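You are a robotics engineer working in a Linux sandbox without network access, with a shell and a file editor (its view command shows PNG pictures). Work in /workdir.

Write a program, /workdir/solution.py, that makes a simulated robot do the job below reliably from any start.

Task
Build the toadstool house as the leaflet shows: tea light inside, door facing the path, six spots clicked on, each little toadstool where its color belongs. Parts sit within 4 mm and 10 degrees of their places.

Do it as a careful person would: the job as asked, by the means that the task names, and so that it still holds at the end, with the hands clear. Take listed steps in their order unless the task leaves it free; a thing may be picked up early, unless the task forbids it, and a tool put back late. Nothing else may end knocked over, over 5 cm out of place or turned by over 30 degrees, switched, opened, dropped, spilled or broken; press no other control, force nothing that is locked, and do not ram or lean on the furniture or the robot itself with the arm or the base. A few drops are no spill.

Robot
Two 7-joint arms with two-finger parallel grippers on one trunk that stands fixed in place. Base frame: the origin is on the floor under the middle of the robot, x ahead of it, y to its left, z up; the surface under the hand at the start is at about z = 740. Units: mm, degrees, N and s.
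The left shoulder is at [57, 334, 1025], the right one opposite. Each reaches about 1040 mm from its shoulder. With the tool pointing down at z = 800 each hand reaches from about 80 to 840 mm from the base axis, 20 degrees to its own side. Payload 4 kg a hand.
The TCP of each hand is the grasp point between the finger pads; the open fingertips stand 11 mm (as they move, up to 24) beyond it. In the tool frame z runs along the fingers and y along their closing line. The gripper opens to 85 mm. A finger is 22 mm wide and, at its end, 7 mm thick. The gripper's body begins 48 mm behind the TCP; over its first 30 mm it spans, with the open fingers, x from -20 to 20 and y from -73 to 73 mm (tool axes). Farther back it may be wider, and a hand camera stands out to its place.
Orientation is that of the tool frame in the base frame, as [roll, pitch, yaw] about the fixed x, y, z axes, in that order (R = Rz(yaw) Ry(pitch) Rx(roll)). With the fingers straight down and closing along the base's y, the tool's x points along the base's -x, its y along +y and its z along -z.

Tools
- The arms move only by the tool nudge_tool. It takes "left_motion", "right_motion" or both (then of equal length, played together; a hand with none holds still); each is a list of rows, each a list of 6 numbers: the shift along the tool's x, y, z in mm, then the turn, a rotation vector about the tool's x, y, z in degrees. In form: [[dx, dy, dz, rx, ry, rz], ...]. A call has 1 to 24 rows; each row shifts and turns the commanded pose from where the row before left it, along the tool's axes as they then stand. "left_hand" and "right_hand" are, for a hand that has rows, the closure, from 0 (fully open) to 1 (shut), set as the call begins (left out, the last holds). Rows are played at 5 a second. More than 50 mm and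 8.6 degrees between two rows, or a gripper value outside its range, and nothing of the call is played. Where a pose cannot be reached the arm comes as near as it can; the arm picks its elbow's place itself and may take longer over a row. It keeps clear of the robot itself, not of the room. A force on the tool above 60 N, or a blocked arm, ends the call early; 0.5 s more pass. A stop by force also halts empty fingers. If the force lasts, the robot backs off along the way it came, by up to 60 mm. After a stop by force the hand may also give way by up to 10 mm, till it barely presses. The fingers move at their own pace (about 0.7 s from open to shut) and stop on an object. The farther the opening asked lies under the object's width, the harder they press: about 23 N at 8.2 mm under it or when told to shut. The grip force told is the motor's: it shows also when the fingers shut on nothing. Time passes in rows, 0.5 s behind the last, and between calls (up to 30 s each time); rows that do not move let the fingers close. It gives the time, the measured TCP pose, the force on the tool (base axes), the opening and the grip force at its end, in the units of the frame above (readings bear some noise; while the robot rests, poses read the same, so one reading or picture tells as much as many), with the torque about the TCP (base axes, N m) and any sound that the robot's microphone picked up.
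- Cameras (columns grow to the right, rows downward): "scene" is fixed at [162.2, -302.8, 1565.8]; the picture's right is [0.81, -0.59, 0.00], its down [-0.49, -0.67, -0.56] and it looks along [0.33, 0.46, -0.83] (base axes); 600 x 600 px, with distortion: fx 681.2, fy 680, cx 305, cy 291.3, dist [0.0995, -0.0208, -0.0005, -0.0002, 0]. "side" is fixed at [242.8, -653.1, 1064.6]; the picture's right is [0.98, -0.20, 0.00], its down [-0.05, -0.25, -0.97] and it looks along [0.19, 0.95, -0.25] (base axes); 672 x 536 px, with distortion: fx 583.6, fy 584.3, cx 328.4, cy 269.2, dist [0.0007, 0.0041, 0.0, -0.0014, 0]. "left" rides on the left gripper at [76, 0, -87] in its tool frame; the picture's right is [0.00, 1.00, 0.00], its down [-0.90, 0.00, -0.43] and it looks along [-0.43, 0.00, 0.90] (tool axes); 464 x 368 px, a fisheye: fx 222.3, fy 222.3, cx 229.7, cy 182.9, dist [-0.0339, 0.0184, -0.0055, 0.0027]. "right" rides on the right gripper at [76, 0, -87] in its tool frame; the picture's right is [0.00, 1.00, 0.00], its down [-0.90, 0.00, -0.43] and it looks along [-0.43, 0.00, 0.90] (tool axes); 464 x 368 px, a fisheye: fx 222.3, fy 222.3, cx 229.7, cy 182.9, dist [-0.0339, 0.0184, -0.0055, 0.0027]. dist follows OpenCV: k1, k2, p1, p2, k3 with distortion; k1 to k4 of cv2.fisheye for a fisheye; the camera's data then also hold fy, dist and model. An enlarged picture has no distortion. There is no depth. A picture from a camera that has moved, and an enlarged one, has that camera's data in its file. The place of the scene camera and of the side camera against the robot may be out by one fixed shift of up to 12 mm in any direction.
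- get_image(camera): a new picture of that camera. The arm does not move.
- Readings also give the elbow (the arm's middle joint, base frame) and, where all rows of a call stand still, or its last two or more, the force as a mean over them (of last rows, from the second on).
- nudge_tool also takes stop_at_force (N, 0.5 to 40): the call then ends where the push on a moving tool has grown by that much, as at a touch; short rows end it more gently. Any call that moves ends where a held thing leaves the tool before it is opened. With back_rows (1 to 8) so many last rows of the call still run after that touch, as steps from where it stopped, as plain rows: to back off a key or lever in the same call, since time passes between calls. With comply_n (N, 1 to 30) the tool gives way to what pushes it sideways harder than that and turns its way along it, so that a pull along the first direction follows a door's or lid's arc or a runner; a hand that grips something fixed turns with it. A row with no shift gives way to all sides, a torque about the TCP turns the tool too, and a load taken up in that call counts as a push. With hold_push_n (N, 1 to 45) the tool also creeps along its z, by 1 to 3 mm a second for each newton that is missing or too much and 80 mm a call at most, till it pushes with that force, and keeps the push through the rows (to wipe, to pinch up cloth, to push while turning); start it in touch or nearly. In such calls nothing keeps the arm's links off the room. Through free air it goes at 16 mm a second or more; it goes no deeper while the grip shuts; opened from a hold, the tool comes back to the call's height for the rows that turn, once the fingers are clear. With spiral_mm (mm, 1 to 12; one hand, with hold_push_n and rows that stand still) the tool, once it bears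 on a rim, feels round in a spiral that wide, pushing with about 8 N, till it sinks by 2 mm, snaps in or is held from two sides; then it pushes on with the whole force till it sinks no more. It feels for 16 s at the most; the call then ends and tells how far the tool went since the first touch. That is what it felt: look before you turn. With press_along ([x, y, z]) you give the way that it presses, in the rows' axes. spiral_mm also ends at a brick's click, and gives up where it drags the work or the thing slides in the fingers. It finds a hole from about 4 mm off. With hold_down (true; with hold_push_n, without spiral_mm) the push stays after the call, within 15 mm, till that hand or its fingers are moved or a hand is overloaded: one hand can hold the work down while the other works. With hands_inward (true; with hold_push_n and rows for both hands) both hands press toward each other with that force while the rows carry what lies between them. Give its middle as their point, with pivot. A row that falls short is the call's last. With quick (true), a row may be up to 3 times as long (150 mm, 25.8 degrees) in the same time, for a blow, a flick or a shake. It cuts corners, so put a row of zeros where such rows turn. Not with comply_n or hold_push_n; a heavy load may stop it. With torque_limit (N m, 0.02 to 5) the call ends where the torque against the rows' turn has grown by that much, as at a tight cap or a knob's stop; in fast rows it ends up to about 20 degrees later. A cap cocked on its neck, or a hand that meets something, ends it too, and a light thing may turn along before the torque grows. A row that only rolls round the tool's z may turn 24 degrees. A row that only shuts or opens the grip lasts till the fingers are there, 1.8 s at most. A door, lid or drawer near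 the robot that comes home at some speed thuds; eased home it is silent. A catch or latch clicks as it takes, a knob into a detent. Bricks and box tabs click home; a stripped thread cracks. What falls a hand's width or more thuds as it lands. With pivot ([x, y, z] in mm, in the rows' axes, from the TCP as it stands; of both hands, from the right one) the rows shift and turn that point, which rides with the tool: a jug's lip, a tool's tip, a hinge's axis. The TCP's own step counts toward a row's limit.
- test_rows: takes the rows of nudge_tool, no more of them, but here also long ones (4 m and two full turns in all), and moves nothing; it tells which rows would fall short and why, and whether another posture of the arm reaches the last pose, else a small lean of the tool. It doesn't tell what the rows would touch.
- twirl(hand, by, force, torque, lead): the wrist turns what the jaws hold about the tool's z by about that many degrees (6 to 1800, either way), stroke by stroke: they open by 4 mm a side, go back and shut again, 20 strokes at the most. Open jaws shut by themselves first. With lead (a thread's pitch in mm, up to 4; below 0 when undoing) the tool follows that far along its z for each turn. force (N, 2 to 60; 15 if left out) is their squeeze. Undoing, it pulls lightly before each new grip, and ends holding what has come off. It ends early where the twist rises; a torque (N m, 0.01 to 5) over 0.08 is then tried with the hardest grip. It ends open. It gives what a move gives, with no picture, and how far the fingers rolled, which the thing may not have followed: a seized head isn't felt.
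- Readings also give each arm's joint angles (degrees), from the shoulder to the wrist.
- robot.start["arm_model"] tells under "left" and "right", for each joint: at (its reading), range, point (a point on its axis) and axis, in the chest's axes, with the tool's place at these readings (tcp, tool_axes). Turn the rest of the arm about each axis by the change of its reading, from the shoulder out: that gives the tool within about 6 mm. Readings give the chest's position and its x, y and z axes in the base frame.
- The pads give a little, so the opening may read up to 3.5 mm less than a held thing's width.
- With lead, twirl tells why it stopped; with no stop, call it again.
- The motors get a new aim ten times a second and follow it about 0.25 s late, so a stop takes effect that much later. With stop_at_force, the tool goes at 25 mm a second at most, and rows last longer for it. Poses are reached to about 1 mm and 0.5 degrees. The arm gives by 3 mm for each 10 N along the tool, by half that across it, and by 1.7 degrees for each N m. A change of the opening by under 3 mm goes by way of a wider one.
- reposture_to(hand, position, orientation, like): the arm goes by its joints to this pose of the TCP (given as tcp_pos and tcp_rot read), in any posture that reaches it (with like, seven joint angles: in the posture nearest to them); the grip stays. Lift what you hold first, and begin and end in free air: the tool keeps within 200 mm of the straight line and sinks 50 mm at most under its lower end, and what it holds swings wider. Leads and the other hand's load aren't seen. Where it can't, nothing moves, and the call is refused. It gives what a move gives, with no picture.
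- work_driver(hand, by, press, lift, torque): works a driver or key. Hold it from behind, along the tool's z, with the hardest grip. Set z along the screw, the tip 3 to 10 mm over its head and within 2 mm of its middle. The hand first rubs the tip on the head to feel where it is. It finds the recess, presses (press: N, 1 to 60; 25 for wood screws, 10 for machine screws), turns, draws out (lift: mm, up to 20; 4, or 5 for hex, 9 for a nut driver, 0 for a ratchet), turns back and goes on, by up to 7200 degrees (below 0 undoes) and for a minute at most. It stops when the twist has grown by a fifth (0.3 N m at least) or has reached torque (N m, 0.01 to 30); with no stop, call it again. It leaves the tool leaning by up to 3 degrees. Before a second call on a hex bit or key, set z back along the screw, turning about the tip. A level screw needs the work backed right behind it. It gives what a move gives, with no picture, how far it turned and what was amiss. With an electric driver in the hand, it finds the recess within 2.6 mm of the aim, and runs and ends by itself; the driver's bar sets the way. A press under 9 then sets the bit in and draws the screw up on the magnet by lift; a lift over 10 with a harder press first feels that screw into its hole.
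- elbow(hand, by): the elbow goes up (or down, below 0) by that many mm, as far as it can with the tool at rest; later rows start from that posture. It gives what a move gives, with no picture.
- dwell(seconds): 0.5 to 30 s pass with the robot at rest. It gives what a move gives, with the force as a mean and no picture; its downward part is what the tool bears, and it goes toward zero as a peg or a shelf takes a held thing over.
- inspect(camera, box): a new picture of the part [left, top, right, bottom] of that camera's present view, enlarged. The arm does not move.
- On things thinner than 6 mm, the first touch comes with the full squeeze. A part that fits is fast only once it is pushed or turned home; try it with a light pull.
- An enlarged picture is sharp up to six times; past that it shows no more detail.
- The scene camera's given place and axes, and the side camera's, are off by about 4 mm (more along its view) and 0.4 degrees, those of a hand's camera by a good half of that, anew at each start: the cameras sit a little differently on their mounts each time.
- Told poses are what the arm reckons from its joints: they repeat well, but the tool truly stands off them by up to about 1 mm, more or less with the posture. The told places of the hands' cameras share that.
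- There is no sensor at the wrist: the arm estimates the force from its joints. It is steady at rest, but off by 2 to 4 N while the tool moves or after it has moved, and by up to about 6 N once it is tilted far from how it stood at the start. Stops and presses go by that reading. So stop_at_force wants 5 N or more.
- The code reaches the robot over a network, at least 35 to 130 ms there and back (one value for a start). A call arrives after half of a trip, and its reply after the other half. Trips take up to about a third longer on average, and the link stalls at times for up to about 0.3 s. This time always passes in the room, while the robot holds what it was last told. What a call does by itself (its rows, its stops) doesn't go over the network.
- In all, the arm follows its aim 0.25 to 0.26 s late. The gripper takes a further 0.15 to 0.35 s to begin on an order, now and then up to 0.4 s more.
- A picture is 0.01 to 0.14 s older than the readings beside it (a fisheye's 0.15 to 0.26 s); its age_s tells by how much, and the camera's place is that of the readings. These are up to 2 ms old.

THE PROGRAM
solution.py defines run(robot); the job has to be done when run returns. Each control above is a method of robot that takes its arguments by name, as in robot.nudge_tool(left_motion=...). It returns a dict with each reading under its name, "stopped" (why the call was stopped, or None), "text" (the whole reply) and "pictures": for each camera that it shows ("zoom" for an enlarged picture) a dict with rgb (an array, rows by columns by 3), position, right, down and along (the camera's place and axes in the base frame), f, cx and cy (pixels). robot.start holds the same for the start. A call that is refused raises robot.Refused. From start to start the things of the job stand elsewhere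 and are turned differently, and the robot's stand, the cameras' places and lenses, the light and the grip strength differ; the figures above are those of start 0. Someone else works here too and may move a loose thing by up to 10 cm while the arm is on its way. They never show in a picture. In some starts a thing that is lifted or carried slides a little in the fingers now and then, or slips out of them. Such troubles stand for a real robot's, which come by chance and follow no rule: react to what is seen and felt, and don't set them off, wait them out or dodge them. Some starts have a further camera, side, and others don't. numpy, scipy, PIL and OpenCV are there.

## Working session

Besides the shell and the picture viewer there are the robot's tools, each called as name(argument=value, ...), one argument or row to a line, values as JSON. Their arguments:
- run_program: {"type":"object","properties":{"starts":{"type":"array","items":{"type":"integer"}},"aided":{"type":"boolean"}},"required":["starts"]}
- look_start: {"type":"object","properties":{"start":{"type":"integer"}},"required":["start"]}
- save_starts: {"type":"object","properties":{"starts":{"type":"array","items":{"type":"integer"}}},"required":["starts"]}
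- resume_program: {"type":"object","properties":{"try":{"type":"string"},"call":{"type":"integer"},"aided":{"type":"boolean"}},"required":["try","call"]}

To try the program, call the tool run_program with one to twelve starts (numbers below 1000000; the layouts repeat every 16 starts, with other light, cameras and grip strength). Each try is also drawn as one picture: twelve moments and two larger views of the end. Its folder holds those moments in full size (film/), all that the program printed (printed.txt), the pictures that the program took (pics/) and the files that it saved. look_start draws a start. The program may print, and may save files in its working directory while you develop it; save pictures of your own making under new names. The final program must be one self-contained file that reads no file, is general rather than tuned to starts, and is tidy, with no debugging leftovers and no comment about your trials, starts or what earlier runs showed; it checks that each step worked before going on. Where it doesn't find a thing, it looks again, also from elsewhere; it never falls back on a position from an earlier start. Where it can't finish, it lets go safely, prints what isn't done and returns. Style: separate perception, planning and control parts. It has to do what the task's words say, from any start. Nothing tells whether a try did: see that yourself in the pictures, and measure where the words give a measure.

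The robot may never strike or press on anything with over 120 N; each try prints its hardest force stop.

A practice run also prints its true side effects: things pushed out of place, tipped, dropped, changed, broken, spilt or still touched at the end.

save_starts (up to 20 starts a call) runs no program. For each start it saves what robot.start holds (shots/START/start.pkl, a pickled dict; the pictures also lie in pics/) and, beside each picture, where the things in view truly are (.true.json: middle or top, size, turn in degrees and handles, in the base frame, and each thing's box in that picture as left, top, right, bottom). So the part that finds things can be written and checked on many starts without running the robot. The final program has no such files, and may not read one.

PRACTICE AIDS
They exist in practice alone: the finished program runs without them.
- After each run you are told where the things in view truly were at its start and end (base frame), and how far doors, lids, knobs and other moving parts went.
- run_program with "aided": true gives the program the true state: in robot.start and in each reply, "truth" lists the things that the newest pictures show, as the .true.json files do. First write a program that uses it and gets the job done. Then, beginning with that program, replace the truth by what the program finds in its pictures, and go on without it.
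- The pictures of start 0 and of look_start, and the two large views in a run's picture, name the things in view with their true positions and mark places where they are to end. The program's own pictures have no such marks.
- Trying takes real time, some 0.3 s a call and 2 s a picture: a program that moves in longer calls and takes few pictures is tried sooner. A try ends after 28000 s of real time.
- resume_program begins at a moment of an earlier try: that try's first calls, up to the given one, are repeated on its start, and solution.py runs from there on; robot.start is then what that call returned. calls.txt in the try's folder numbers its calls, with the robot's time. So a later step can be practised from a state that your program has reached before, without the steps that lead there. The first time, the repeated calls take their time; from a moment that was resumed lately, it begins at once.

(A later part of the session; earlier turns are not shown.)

run_program(
  starts=[6],
  aided=true,
)

```text
start 6: the program ran to its end; ended at 3 s after 21 calls; force stops 0; side effects: none; picture: runs/002_start6/film.png
truly, at the start (base frame, mm): garden base middle [659.0, 193.0, 751.0], turned -94.0 degrees; battery tea light middle [593.0, 516.0, 758.0], turned -18.0 degrees; house wall middle [506.0, 437.0, 771.0], turned -113.0 degrees; door panel middle [615.0, 29.0, 776.0], turned -90.0 degrees; window panel middle [437.0, -104.0, 746.0], turned -179.0 degrees; window panel middle [535.0, -128.0, 757.0], turned -24.0 degrees; toadstool roof middle [743.0, 426.0, 768.0], turned 128.0 degrees; chimney middle [481.0, 2.0, 761.0], turned -176.0 degrees; little toadstool middle [628.0, -148.0, 763.0], turned 27.0 degrees; little toadstool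 middle [837.0, 169.0, 760.0], turned -55.0 degrees; little toadstool middle [472.0, 73.0, 758.0], turned -70.0 degrees; picket fence middle [685.0, 4.0, 772.0], turned -90.0 degrees; picket fence middle [685.0, -84.0, 772.0], turned -90.0 degrees; roof spot middle [539.0, -85.0, 746.0], turned -147.0 degrees; roof spot middle [443.0, -61.0, 746.0], turned 15.0 degrees; roof spot middle [494.0, -162.0, 746.0], turned 68.0 degrees
truly, at the end (base frame, mm): garden base middle [659.0, 193.0, 751.0], turned -94.0 degrees; battery tea light middle [593.0, 516.0, 758.0], turned -18.0 degrees; house wall middle [506.0, 437.0, 771.0], turned -113.0 degrees; door panel middle [615.0, 29.0, 776.0], turned -90.0 degrees; window panel middle [437.0, -104.0, 746.0], turned -179.0 degrees; window panel middle [535.0, -128.0, 757.0], turned -24.0 degrees; toadstool roof middle [743.0, 426.0, 768.0], turned 128.0 degrees; chimney middle [481.0, 2.0, 761.0], turned -176.0 degrees; little toadstool middle [628.0, -148.0, 763.0], turned 27.0 degrees; little toadstool middle [837.0, 169.0, 760.0], turned -55.0 degrees; little toadstool middle [472.0, 73.0, 758.0], turned -70.0 degrees; picket fence middle [685.0, 4.0, 772.0], turned -90.0 degrees; picket fence middle [685.0, -84.0, 772.0], turned -90.0 degrees; roof spot middle [539.0, -85.0, 746.0], turned -147.0 degrees; roof spot middle [443.0, -61.0, 746.0], turned 15.0 degrees; roof spot middle [494.0, -162.0, 746.0], turned 68.0 degrees
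 array([ 0.591 ,  0.471 , -0.6549]), 'f': 4323.2, 'cx': -448.3, 'cy': 847.2, 'age_s': 0.089} (600, 600, 3)
{'position': array([  27. , -302.4, 1428.1]), 'right': array([ 0.6233, -0.782 ,  0.    ]), 'down': array([-0.5122, -0.4082, -0.7557]), 'along': array([ 0.591 ,  0.471 , -0.6549]), 'f': 4323.2, 'cx': 1345.1, 'cy': 457.6, 'age_s': 0.076} (600, 600, 3)
{'position': array([  27. , -302.4, 1428.1]), 'right': array([ 0.6233, -0.782 ,  0.    ]), 'down': array([-0.5122, -0.4082, -0.7557]), 'along': array([ 0.591 ,  0.471 , -0.6549]), 'f': 4316.2, 'cx': 719.2, 'cy': 757.6, 'age_s': 0.082} (600, 600, 3)
{'position': array([  27. , -302.4, 1428.1]), 'right': array([ 0.6233, -0.782 ,  0.    ]), 'down': array([-0.5122, -0.4082, -0.7557]), 'along': array([ 0.591 ,  0.471 , -0.6549]), 'f': 4305.6, 'cx': 569.1, 'cy': 427.4, 'age_s': 0.089} (600, 600, 3)
{'position': array([  27. , -302.4, 1428.1]), 'right': array([ 0.6233, -0.782 ,  0.    ]), 'down': array([-0.5122, -0.4082, -0.7557]), 'along': array([ 0.591 ,  0.471 , -0.6549]), 'f': 3916.5, 'cx': 82.3, 'cy': 388.8, 'age_s': 0.086} (600, 600, 3)
{'position': array([  27. , -302.4, 1428.1]), 'right': array([ 0.6233, -0.782 ,  0.    ]), 'down': array([-0.5122, -0.4082, -0.7557]), 'along': array([ 0.591 ,  0.471 , -0.6549]), 'f': 4312.7, 'cx': -298.4, 'cy': 37.6, 'age_s': 0.112} (600, 600, 3)
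{'position': array([  27. , -302.4, 1428.1]), 'right': array([ 0.6233, -0.782 ,  0.    ]), 'down': array([-0.5122, -0.4082, -0.7557]), 'along': array([ 0.591 ,  0.471 , -0.6549]), 'f': 3925.2, 'cx': -514.6, 'cy': 34.2, 'age_s': 0.052} (600, 600, 3)
{'position': array([  27. , -302.4, 1428.1]), 'right': array([ 0.6233, -0.782 ,  0.    ]), 'down': array([-0.5122, -0.4082, -0.7557]), 'along': array([ 0.591 ,  0.471 , -0.6549]), 'f': 4337.4, 'cx': -209.3, 'cy': -890.5, 'age_s': 0.049} (600, 600, 3)
{'position': array([  27. , -302.4, 1428.1]), 'right': array([ 0.6233, -0.782 ,  0.    ]), 'down': array([-0.5122, -0.4082, -0.7557]), 'along': array([ 0.591 ,  0.471 , -0.6549]), 'f': 4316.2, 'cx': 210.1, 'cy': -411.8, 'age_s': 0.055} (600, 600, 3)
{'position': array([  27. , -302.4, 1428.1]), 'right': array([ 0.6233, -0.782 ,  0.    ]), 'down': array([-0.5122, -0.4082, -0.7557]), 'along': array([ 0.591 ,  0.471 , -0.6549]), 'f': 4344.5, 'cx': -509.4, 'cy': -712.8, 'age_s': 0.062} (600, 600, 3)
dict_keys(['stopped', 'text', '6.05 times; it has an f, cx and cy of its own', 'truth', 'pictures'])
6.05 times; it has an f, cx and cy of its own
```

```bash
cd /workdir; ls runs/002_start6 runs/002_start6/*/; head -c 1500 runs/002_start6/printed.txt; python3 -c "
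from PIL import Image
import glob
f=sorted(glob.glob('runs/002_start6/pics/*zoom*.png'))
print(f)
for g in range(0,len(f),4):
    W=Image.new('RGB',(1200,1200))
    for i,x in enumerate(f[g:g+4]):
        W.paste(Image.open(x),(600*(i%2),600*(i//2)))
    W.save(f'/tmp/z{g//4}.png')
"
```

```text
runs/002_start6:
calls.txt
film
film.png
pics
printed.txt
solution.py

runs/002_start6/film/:
00_0s.png
01_0s.png
02_0s.png
03_0s.png
04_0s.png
05_0s.png
06_3s.png
07_3s.png
08_3s.png
09_3s.png
10_3s.png
11_3s.png

runs/002_start6/pics/:
000_left.json
000_left.png
000_right.json
000_right.png
000_scene.json
000_scene.png
000_side.json
000_side.png
001_zoom.json
001_zoom.png
002_zoom.json
002_zoom.png
003_zoom.json
003_zoom.png
004_zoom.json
004_zoom.png
005_zoom.json
005_zoom.png
006_zoom.json
006_zoom.png
007_zoom.json
007_zoom.png
008_zoom.json
008_zoom.png
009_zoom.json
009_zoom.png
010_zoom.json
010_zoom.png
011_zoom.json
011_zoom.png
012_zoom.json
012_zoom.png
013_zoom.json
013_zoom.png
014_zoom.json
014_zoom.png
015_zoom.json
015_zoom.png
016_zoom.json
016_zoom.png
017_zoom.json
017_zoom.png
018_zoom.json
018_zoom.png
019_zoom.json
019_zoom.png
020_zoom.json
020_zoom.png
021_zoom.json
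021_zoom.png
[{'name': 'garden base', 'centre': [659.0, 193.0, 751.0], 'size': [240.0, 200.0, 23.0], 'yaw': -94.0, 'tilt': 0, 'foot_top_z': [740.0, 763.0]}, {'name': 'battery tea light', 'centre': [593.0, 516.0, 758.0], 'size': [38.0, 38.0, 36.0], 'yaw': -18.0, 'tilt': 0, 'foot_top_z': [740.0, 776.0]}, {'name': 'house wall', 'centre': [506.0, 437.0, 771.0], 'size': [75.0, 65.0, 62.0], 'yaw': -113.0, 'tilt': 0, 'foot_top_z': [740.0, 802.0]}, {'name': 'door panel', 'centre': [615.0, 29.0, 776.0], 'size': [25.0, 12.0, 52.0], 'yaw': -90.0, 'tilt': 0, 'foot_top_z': [750.0, 802.0]}, {'name': 'window panel', 'centre': [437.0, -104.0, 746.0], 'size': [25.0, 12.0, 33.0], 'yaw': -179.0, 'tilt': 90, 'foot_top_z': [740.0, 752.0]}, {'name': 'window panel', 'centre': [535.0, -128.0, 757.0], 'size': [25.0, 12.0, 33.0], 'yaw': -24.0, 'tilt': 0, 'foot_top_z': [740.0, 773.0]}, {'name': 'toadstool roof', 'centre': [743.0, 426.0, 768.0], 'size': [122.0, 122.0, 56.0], 'yaw': 128.0, 'tilt': 0, 'foot_top_z': [740.0, 796.0]}, {'name': 'chimney', 'centre': [481.0, 2.0, 761.0], 'size': [24.0, 24.0, 42.0], 'yaw': -176.0, 'tilt': 0, 'foot_top_z': [740.0, 782.0]}, {'name': 'little toadstool', 'centre': [628.0, -148.0, 763.0], 'size': [31.0, 31.0, 46.0], 'yaw': 27.0, 'tilt': 0, 'foot_top_z': [740.0, 786.0]}, {'name': 'little toadstool', 'centre': [837.0, 169.0, 760.0], 'size': [27.0, 27.0, 40.0], 'yaw': -55.0, 'tilt': 0, 'foot_top_z': [740.0, 780.0]}, {'name': 'little toadstool', 'centre': [472.0, 73.0, 758.0], 'size'['runs/002_start6/pics/001_zoom.png', 'runs/002_start6/pics/002_zoom.png', 'runs/002_start6/pics/003_zoom.png', 'runs/002_start6/pics/004_zoom.png', 'runs/002_start6/pics/005_zoom.png', 'runs/002_start6/pics/006_zoom.png', 'runs/002_start6/pics/007_zoom.png', 'runs/002_start6/pics/008_zoom.png',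 'runs/002_start6/pics/009_zoom.png', 'runs/002_start6/pics/010_zoom.png', 'runs/002_start6/pics/011_zoom.png', 'runs/002_start6/pics/012_zoom.png', 'runs/002_start6/pics/013_zoom.png', 'runs/002_start6/pics/014_zoom.png', 'runs/002_start6/pics/015_zoom.png', 'runs/002_start6/pics/016_zoom.png', 'runs/002_start6/pics/017_zoom.png', 'runs/002_start6/pics/018_zoom.png', 'runs/002_start6/pics/019_zoom.png', 'runs/002_start6/pics/020_zoom.png', 'runs/002_start6/pics/021_zoom.png']
```

View /tmp/z0.png

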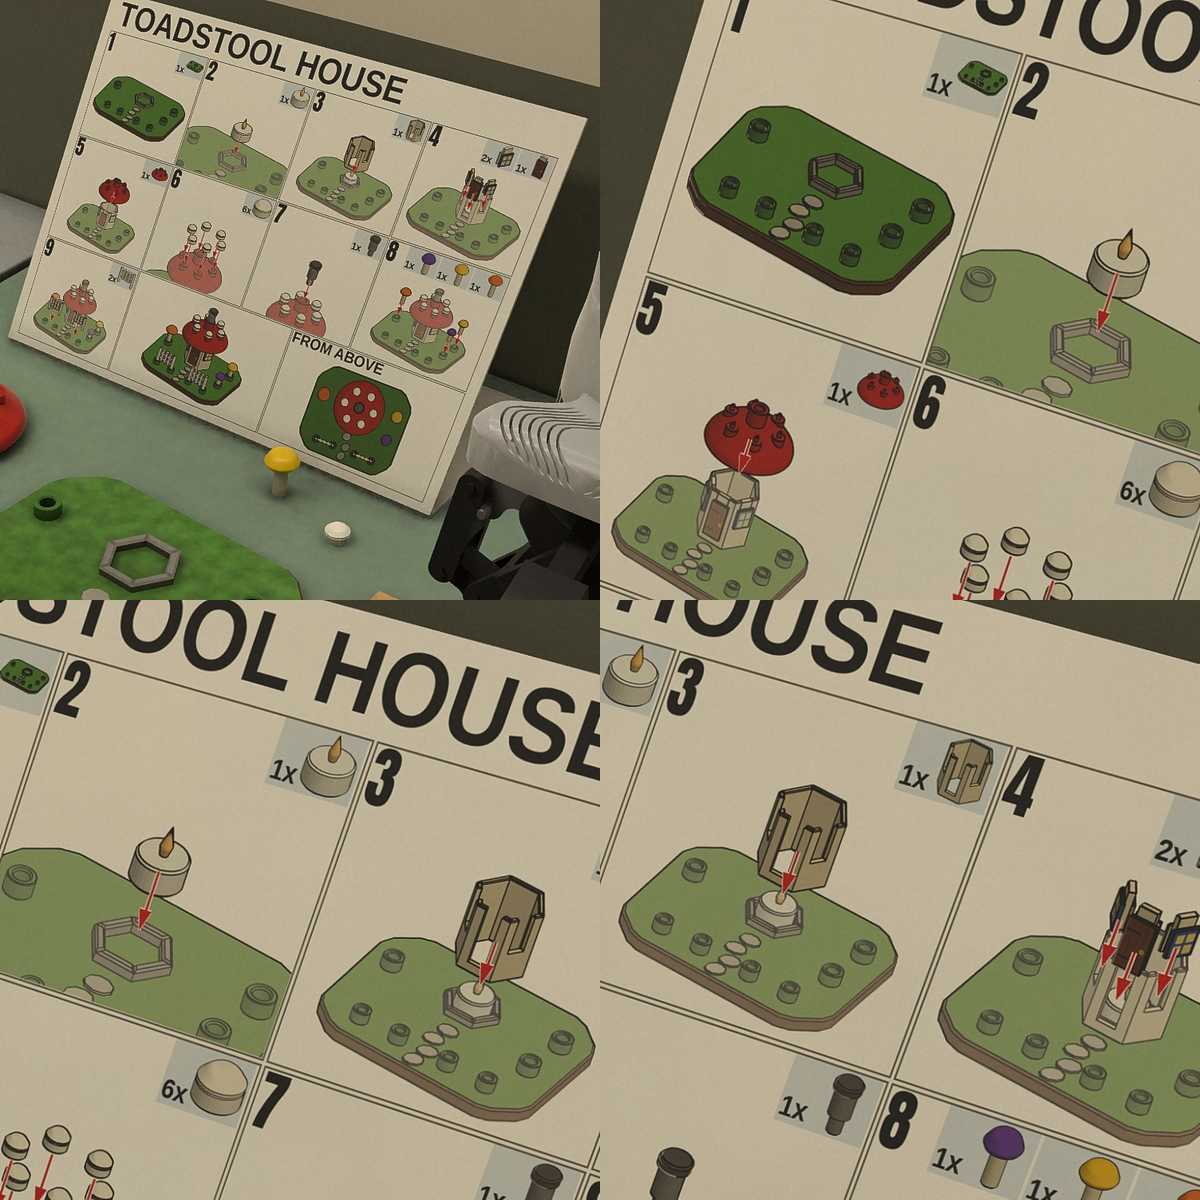

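View /tmp/z1.png

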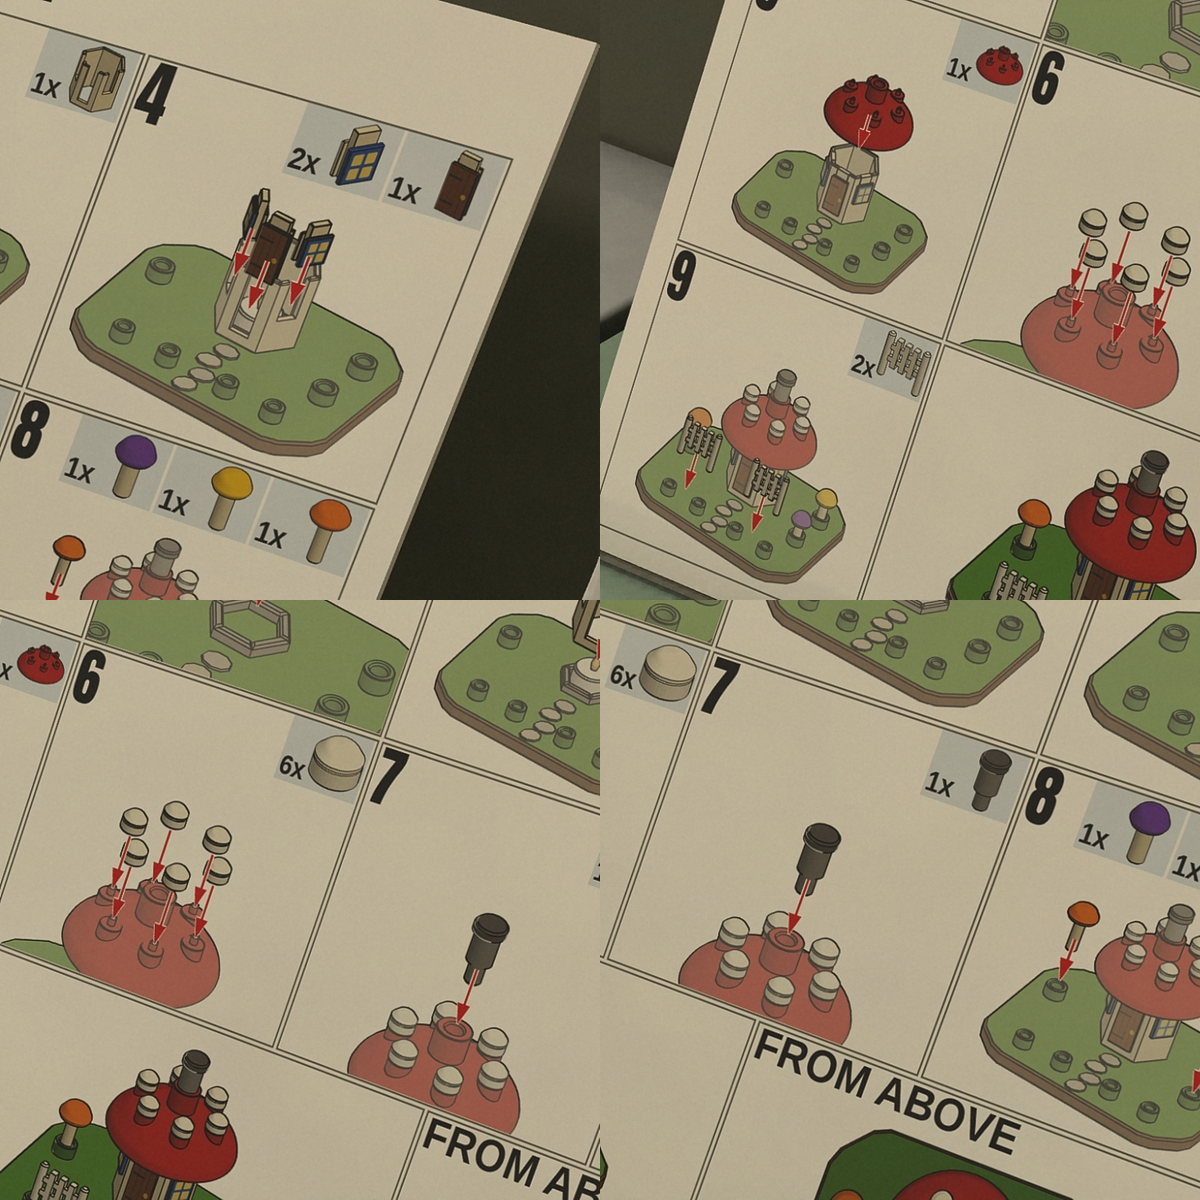

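View /tmp/z2.png

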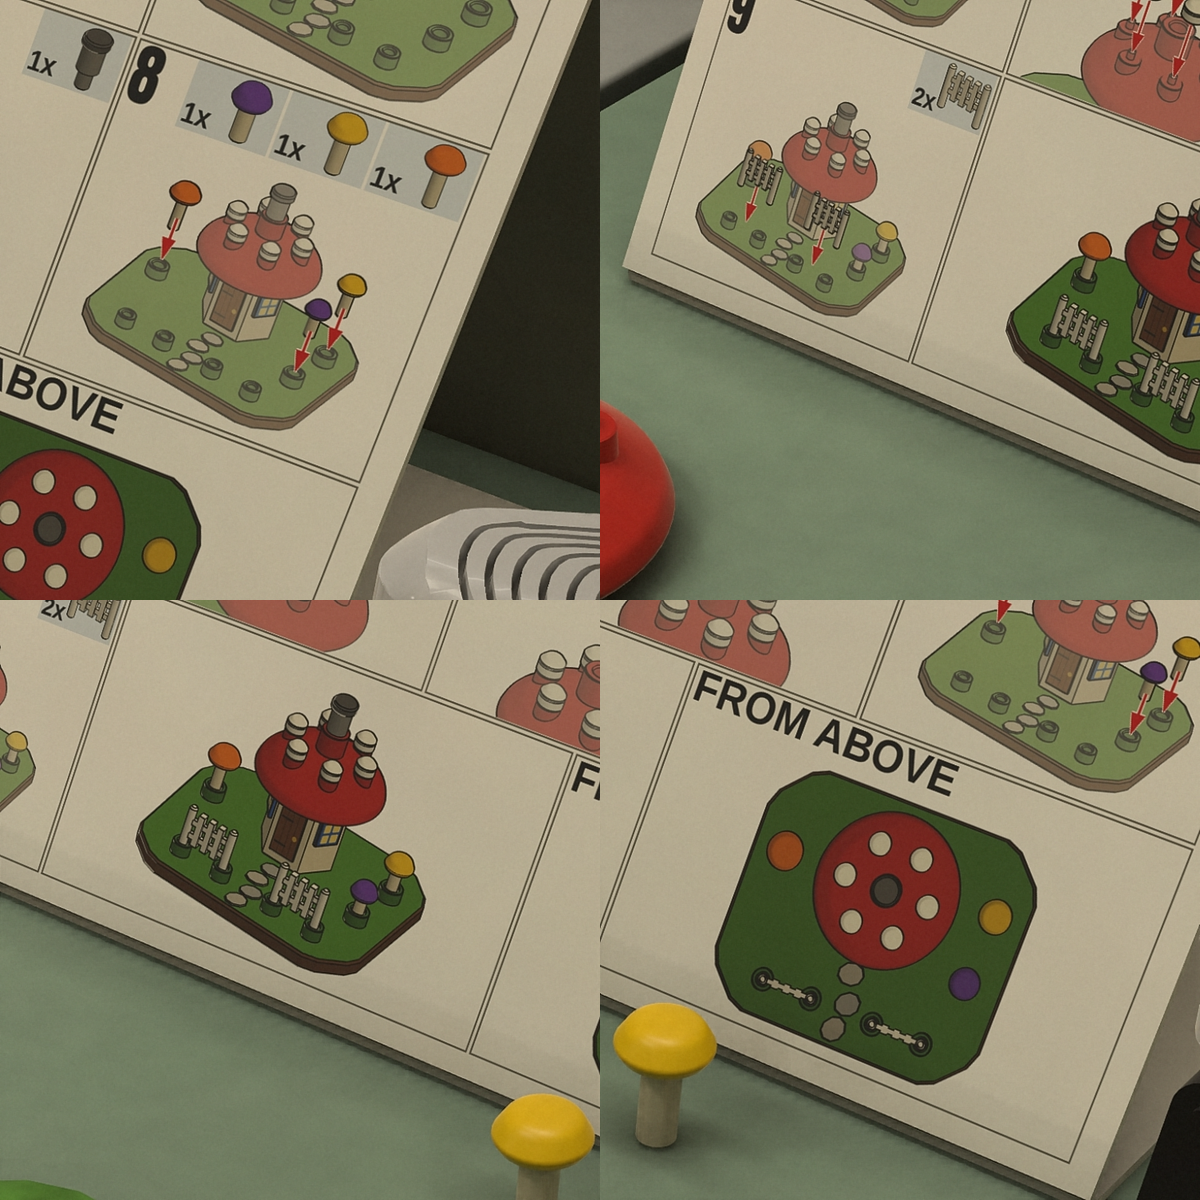

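View /tmp/z3.png

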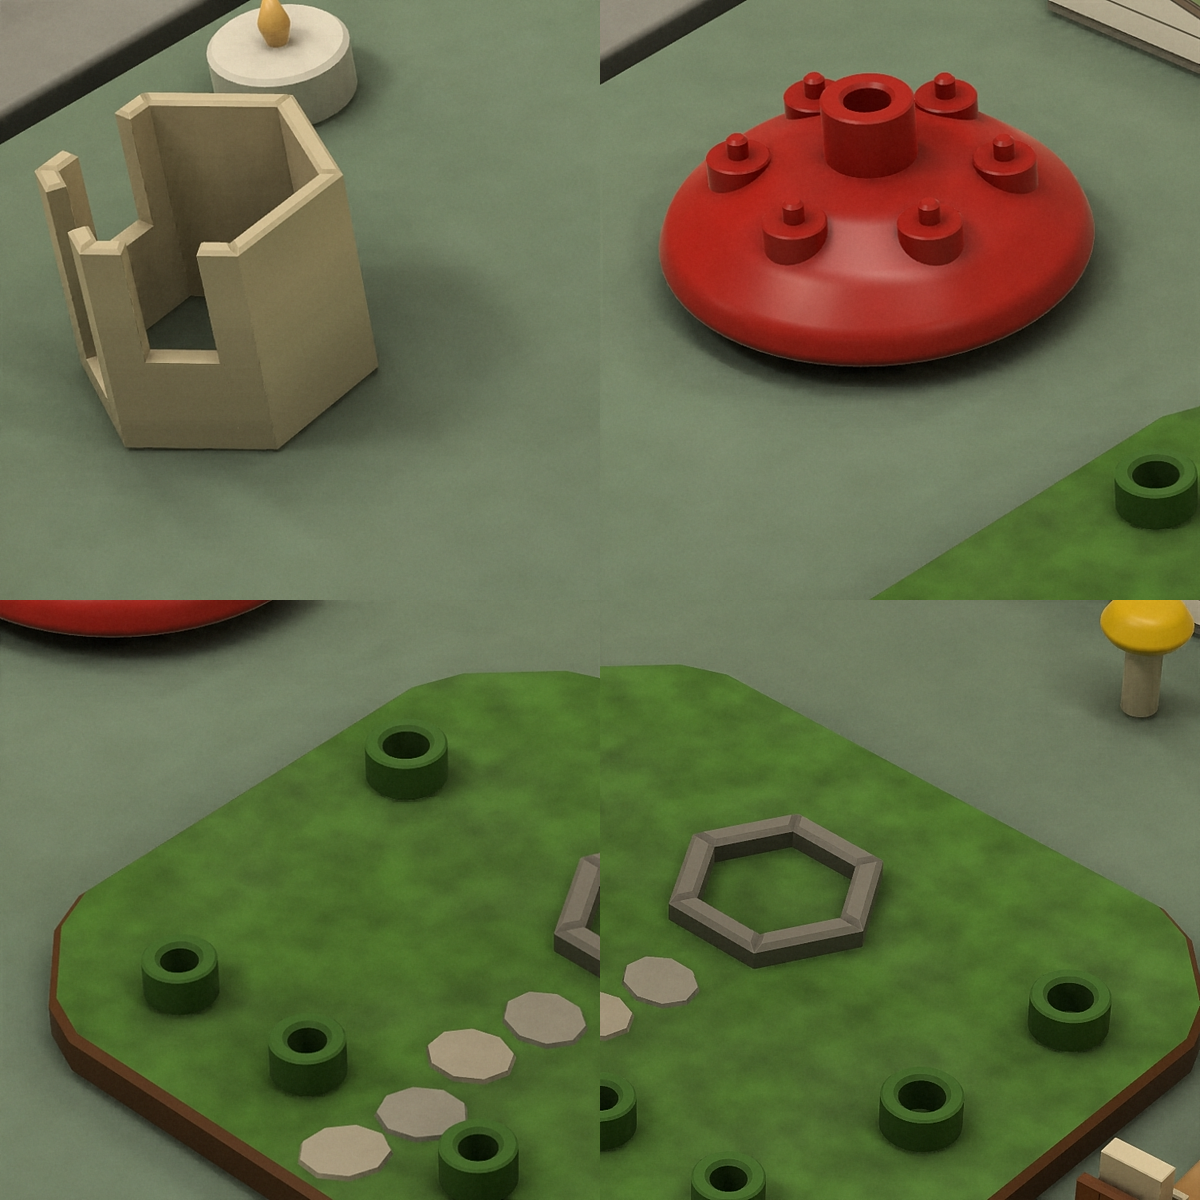

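View /tmp/z4.png

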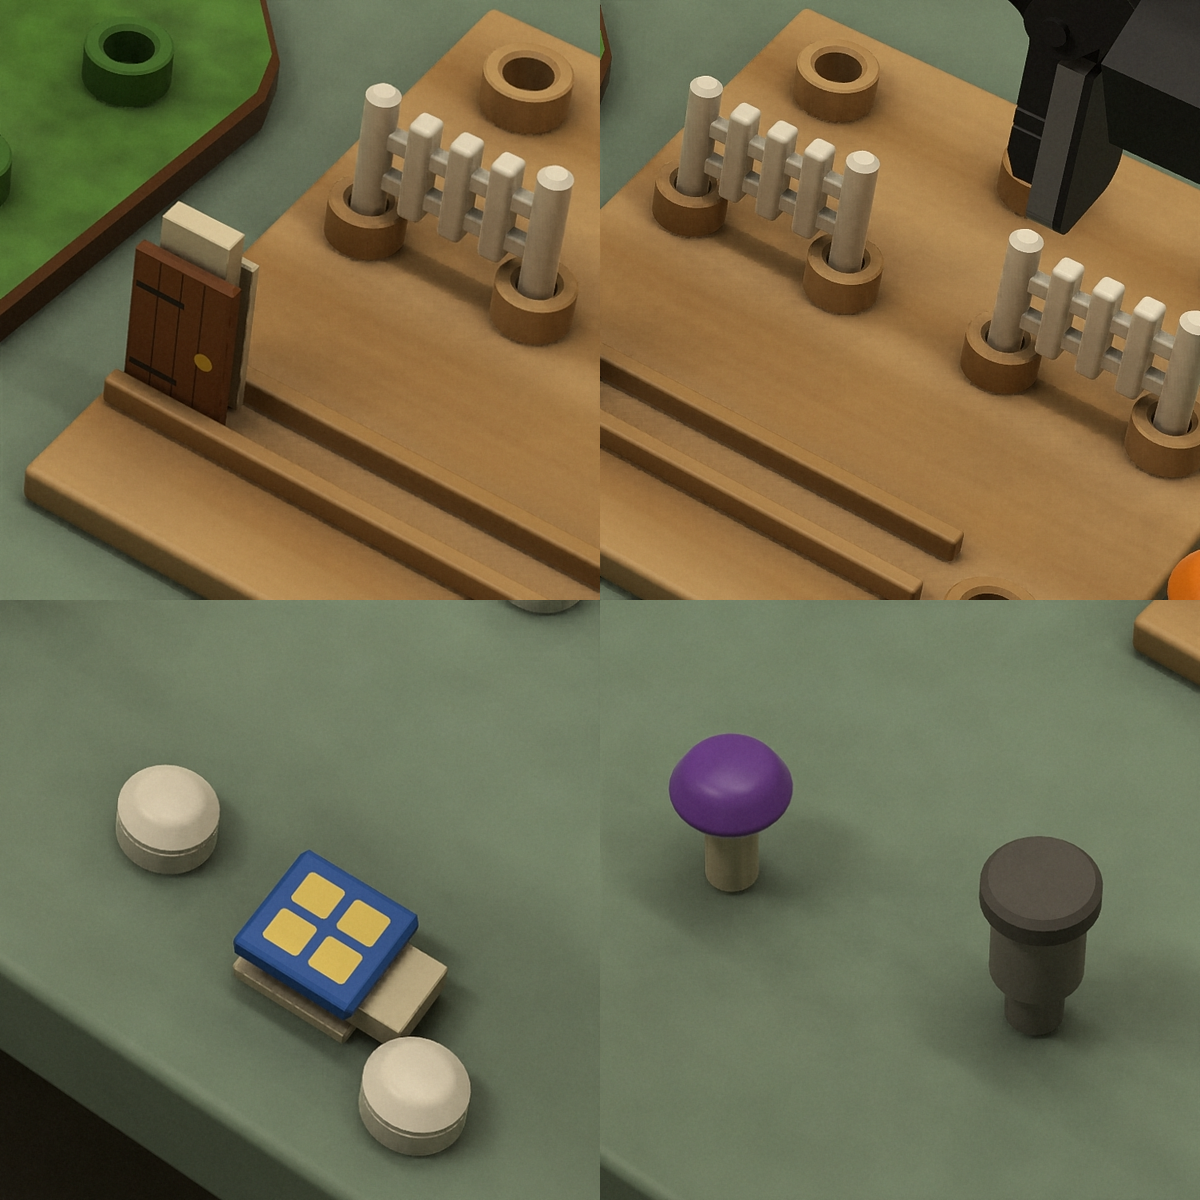

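View /workdir/runs/002_start6/film.png

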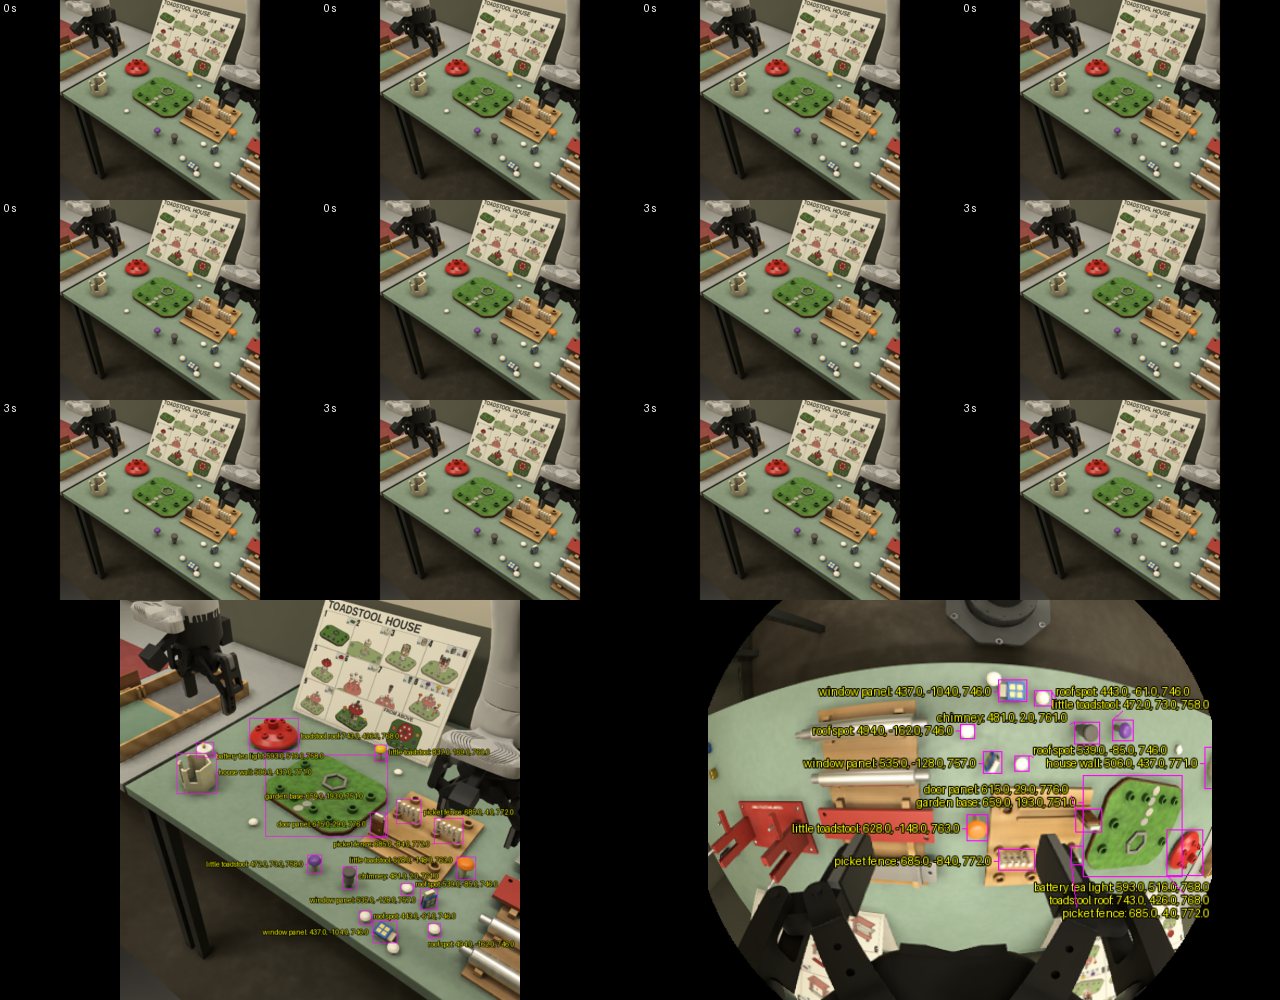

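```bash
cd /workdir
cat > solution.py <<'EOF'
import numpy as np, pickle, time
def run(robot):
    t=time.time()
    r=robot.nudge_tool(left_motion=[[0,0,20,0,0,0]]*3)
    print('nudge',time.time()-t, list(r.keys()), list(r['pictures'].keys())); print(r['text'])
    for box in ([0,0,464,368],[116,92,348,276],[190,150,270,230],[150,20,300,140],[0,0,150,150],[100,100,364,368]):
        t=time.time()
        r=robot.inspect(camera='left',box=box)
        print(time.time()-t,{k:v for k,v in r['pictures']['zoom'].items() if k!='rgb'}, r['pictures']['zoom']['rgb'].shape, r['text'])
    t=time.time();r=robot.test_rows(left_motion=[[0,0,0,0,0,90]]);print(time.time()-t,r)
    r=robot.test_rows(left_motion=[[0,0,0,0,0,-90]]);print(r)
    r=robot.test_rows(left_motion=[[-400,0,100,0,0,0]]);print(r)
    r=robot.test_rows(left_motion=[[0,0,0,0,0,-90]]*4);print(r)
    r=robot.test_rows(left_motion=[[0,0,0,0,0,90]]*4);print(r)
    t=time.time();r=robot.get_image(camera='left');print(time.time()-t,r['text'],list(r.keys()))
    t=time.time();r=robot.dwell(seconds=0.5);print(time.time()-t,r['text'],list(r.keys()))
    r=robot.inspect(camera='side',box=[400,0,650,200])
    r=robot.inspect(camera='side',box=[280,0,440,220])
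    t=time.time();r=robot.nudge_tool(right_motion=[[0,0,0,0,0,-22.5]]*4,right_hand=1.0);print(time.time()-t,r['text'])
    r=robot.inspect(camera='side',box=[400,0,650,200])
    r=robot.inspect(camera='right',box=[150,190,310,320])
    t=time.time();r=robot.reposture_to(hand='left',position=[500,250,950],orientation=[180,0,90]);print(time.time()-t,r['text'])
    r=robot.inspect(camera='side',box=[280,0,480,240])
    t=time.time();r=robot.nudge_tool(right_motion=[[0,0,0,0,0,0]]*24,right_hand=0.5);print(time.time()-t,r['text'])
EOF
```

```text
(no output)
```

run_program(
  starts=[0],
)

```text
start 0: the program ran to its end; ended at 23 s after 22 calls; force stops 0; side effects: none; picture: runs/003_start0/film.png
truly, at the start (base frame, mm): garden base middle [480.0, 150.0, 751.0], turned -90.0 degrees; battery tea light middle [461.0, 310.0, 758.0], turned -100.0 degrees; house wall middle [354.0, 361.0, 771.0], turned -166.0 degrees; door panel middle [441.0, -52.0, 776.0], turned -86.0 degrees; window panel middle [651.0, -41.0, 757.0], turned -60.0 degrees; window panel middle [303.0, 41.0, 757.0], turned 139.0 degrees; toadstool roof middle [606.0, 385.0, 768.0], turned 9.0 degrees; chimney middle [358.0, -165.0, 761.0], turned 1.0 degrees; little toadstool middle [353.0, -66.0, 763.0], turned 25.0 degrees; little toadstool middle [656.0, 100.0, 760.0], turned 149.0 degrees; little toadstool middle [621.0, 7.0, 758.0], turned 101.0 degrees; picket fence middle [513.0, -73.0, 772.0], turned -86.0 degrees; picket fence middle [519.0, -161.0, 772.0], turned -86.0 degrees; roof spot middle [293.0, -63.0, 746.0], turned 32.0 degrees; roof spot middle [316.0, 147.0, 746.0], turned -88.0 degrees; roof spot middle [287.0, -106.0, 746.0], turned -59.0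 degrees
truly, at the end (base frame, mm): garden base middle [480.0, 150.0, 751.0], turned -90.0 degrees; battery tea light middle [461.0, 310.0, 758.0], turned -100.0 degrees; house wall middle [354.0, 361.0, 771.0], turned -166.0 degrees; door panel middle [441.0, -52.0, 776.0], turned -86.0 degrees; window panel middle [651.0, -41.0, 757.0], turned -60.0 degrees; window panel middle [303.0, 41.0, 757.0], turned 139.0 degrees; toadstool roof middle [606.0, 385.0, 768.0], turned 9.0 degrees; chimney middle [358.0, -165.0, 761.0], turned 1.0 degrees; little toadstool middle [353.0, -66.0, 763.0], turned 25.0 degrees; little toadstool middle [656.0, 100.0, 760.0], turned 149.0 degrees; little toadstool middle [621.0, 7.0, 758.0], turned 101.0 degrees; picket fence middle [513.0, -73.0, 772.0], turned -86.0 degrees; picket fence middle [519.0, -161.0, 772.0], turned -86.0 degrees; roof spot middle [293.0, -63.0, 746.0], turned 32.0 degrees; roof spot middle [316.0, 147.0, 746.0], turned -88.0 degrees; roof spot middle [287.0, -106.0, 746.0], turned -59.0 degrees
p_force', 'right_joint angles', 'right_elbow', 'chest position', 'chest axes', 'pictures']
1.4652369022369385 clock: 5.0
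left_tcp_pos: [476.4, 261.8, 935.2]
left_tcp_rot: [-180.0, 0.0, -180.0]
left_force: [-0.8, -1.1, 0.8]
left_torque: [0.14, -0.13, -0.04]
left_width: 85.1
left_grip_force: 0.0
left_joint angles: [-31.6, 38.0, -65.6, 99.3, 37.3, 67.7, 135.4]
left_elbow: [272.2, 471.0, 1359.9]
right_tcp_pos: [511.7, -180.9, 1022.8]
right_tcp_rot: [-179.8, 0.4, -111.7]
right_force: [0.7, 1.2, 1.2]
right_torque: [-0.13, 0.1, 0.01]
right_width: 0.0
right_grip_force: 18.9
right_joint angles: [-15.4, 69.0, -115.6, 79.2, 72.0, 117.3, 175.1]
right_elbow: [433.0, -447.1, 1181.2]
right hand out of reach, approached as far as the arm can: row 4 (row 4: joint 6, 7 at its end (1 is at the shoulder); short by 1.0 mm and 22.0 degrees)
right joints allow a turn about the tool's z of: [360.0, 0.0]
chest position: [-0.2, 0.0, 1024.7]
chest axes: [[1.0, 0.0, 0.0], [0.0, 1.0, 0.0], [0.0, 0.0, 1.0]]
6.376745223999023 clock: 17.2
left_tcp_pos: [500.0, 249.7, 950.4]
left_tcp_rot: [-179.8, 0.2, 89.8]
left_force: [-0.7, 0.1, 1.5]
left_torque: [-0.03, -0.05, -0.01]
left_width: 85.1
left_grip_force: 0.2
left_joint angles: [25.5, 24.7, 22.2, 94.9, -10.4, 62.6, -90.0]
left_elbow: [222.9, 258.9, 1406.0]
right_tcp_pos: [511.5, -180.8, 1023.1]
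right_tcp_rot: [-179.8, 0.3, -111.8]
right_force: [0.2, 2.4, 0.6]
right_torque: [-0.23, 0.08, 0.06]
right_width: 0.0
right_grip_force: 19.1
right_joint angles: [-15.3, 68.8, -115.5, 79.2, 71.9, 117.2, 175.1]
right_elbow: [432.9, -447.0, 1182.0]
chest position: [-0.2, 0.0, 1024.7]
chest axes: [[1.0, 0.0, 0.0], [0.0, 1.0, 0.0], [0.0, 0.0, 1.0]]
2.601943016052246 clock: 23.2
left_tcp_pos: [500.0, 249.9, 950.4]
left_tcp_rot: [-179.8, 0.2, 89.7]
left_force: [-0.2, -0.4, 1.3]
left_mean force: [-0.25, -0.17, 1.16]
left_torque: [0.02, -0.02, -0.04]
left_width: 85.1
left_grip_force: 0.1
left_joint angles: [25.4, 24.7, 22.2, 94.9, -10.4, 62.6, -90.0]
left_elbow: [222.9, 258.9, 1406.0]
right_tcp_pos: [511.5, -180.8, 1023.1]
right_tcp_rot: [-179.8, 0.3, -111.8]
right_force: [0.0, 2.3, 0.2]
right_mean force: [0.06, 2.35, 0.4]
right_torque: [-0.24, 0.08, -0.01]
right_width: 43.1
right_grip_force: 0.0
right_joint angles: [-15.3, 68.8, -115.5, 79.2, 71.9, 117.2, 175.1]
right_elbow: [432.9, -447.0, 1182.0]
right joints allow a turn about the tool's z of: [360.0, 0.0]
chest position: [-0.2, 0.0, 1024.7]
chest axes: [[1.0, 0.0, 0.0], [0.0, 1.0, 0.0], [0.0, 0.0, 1.0]]
```

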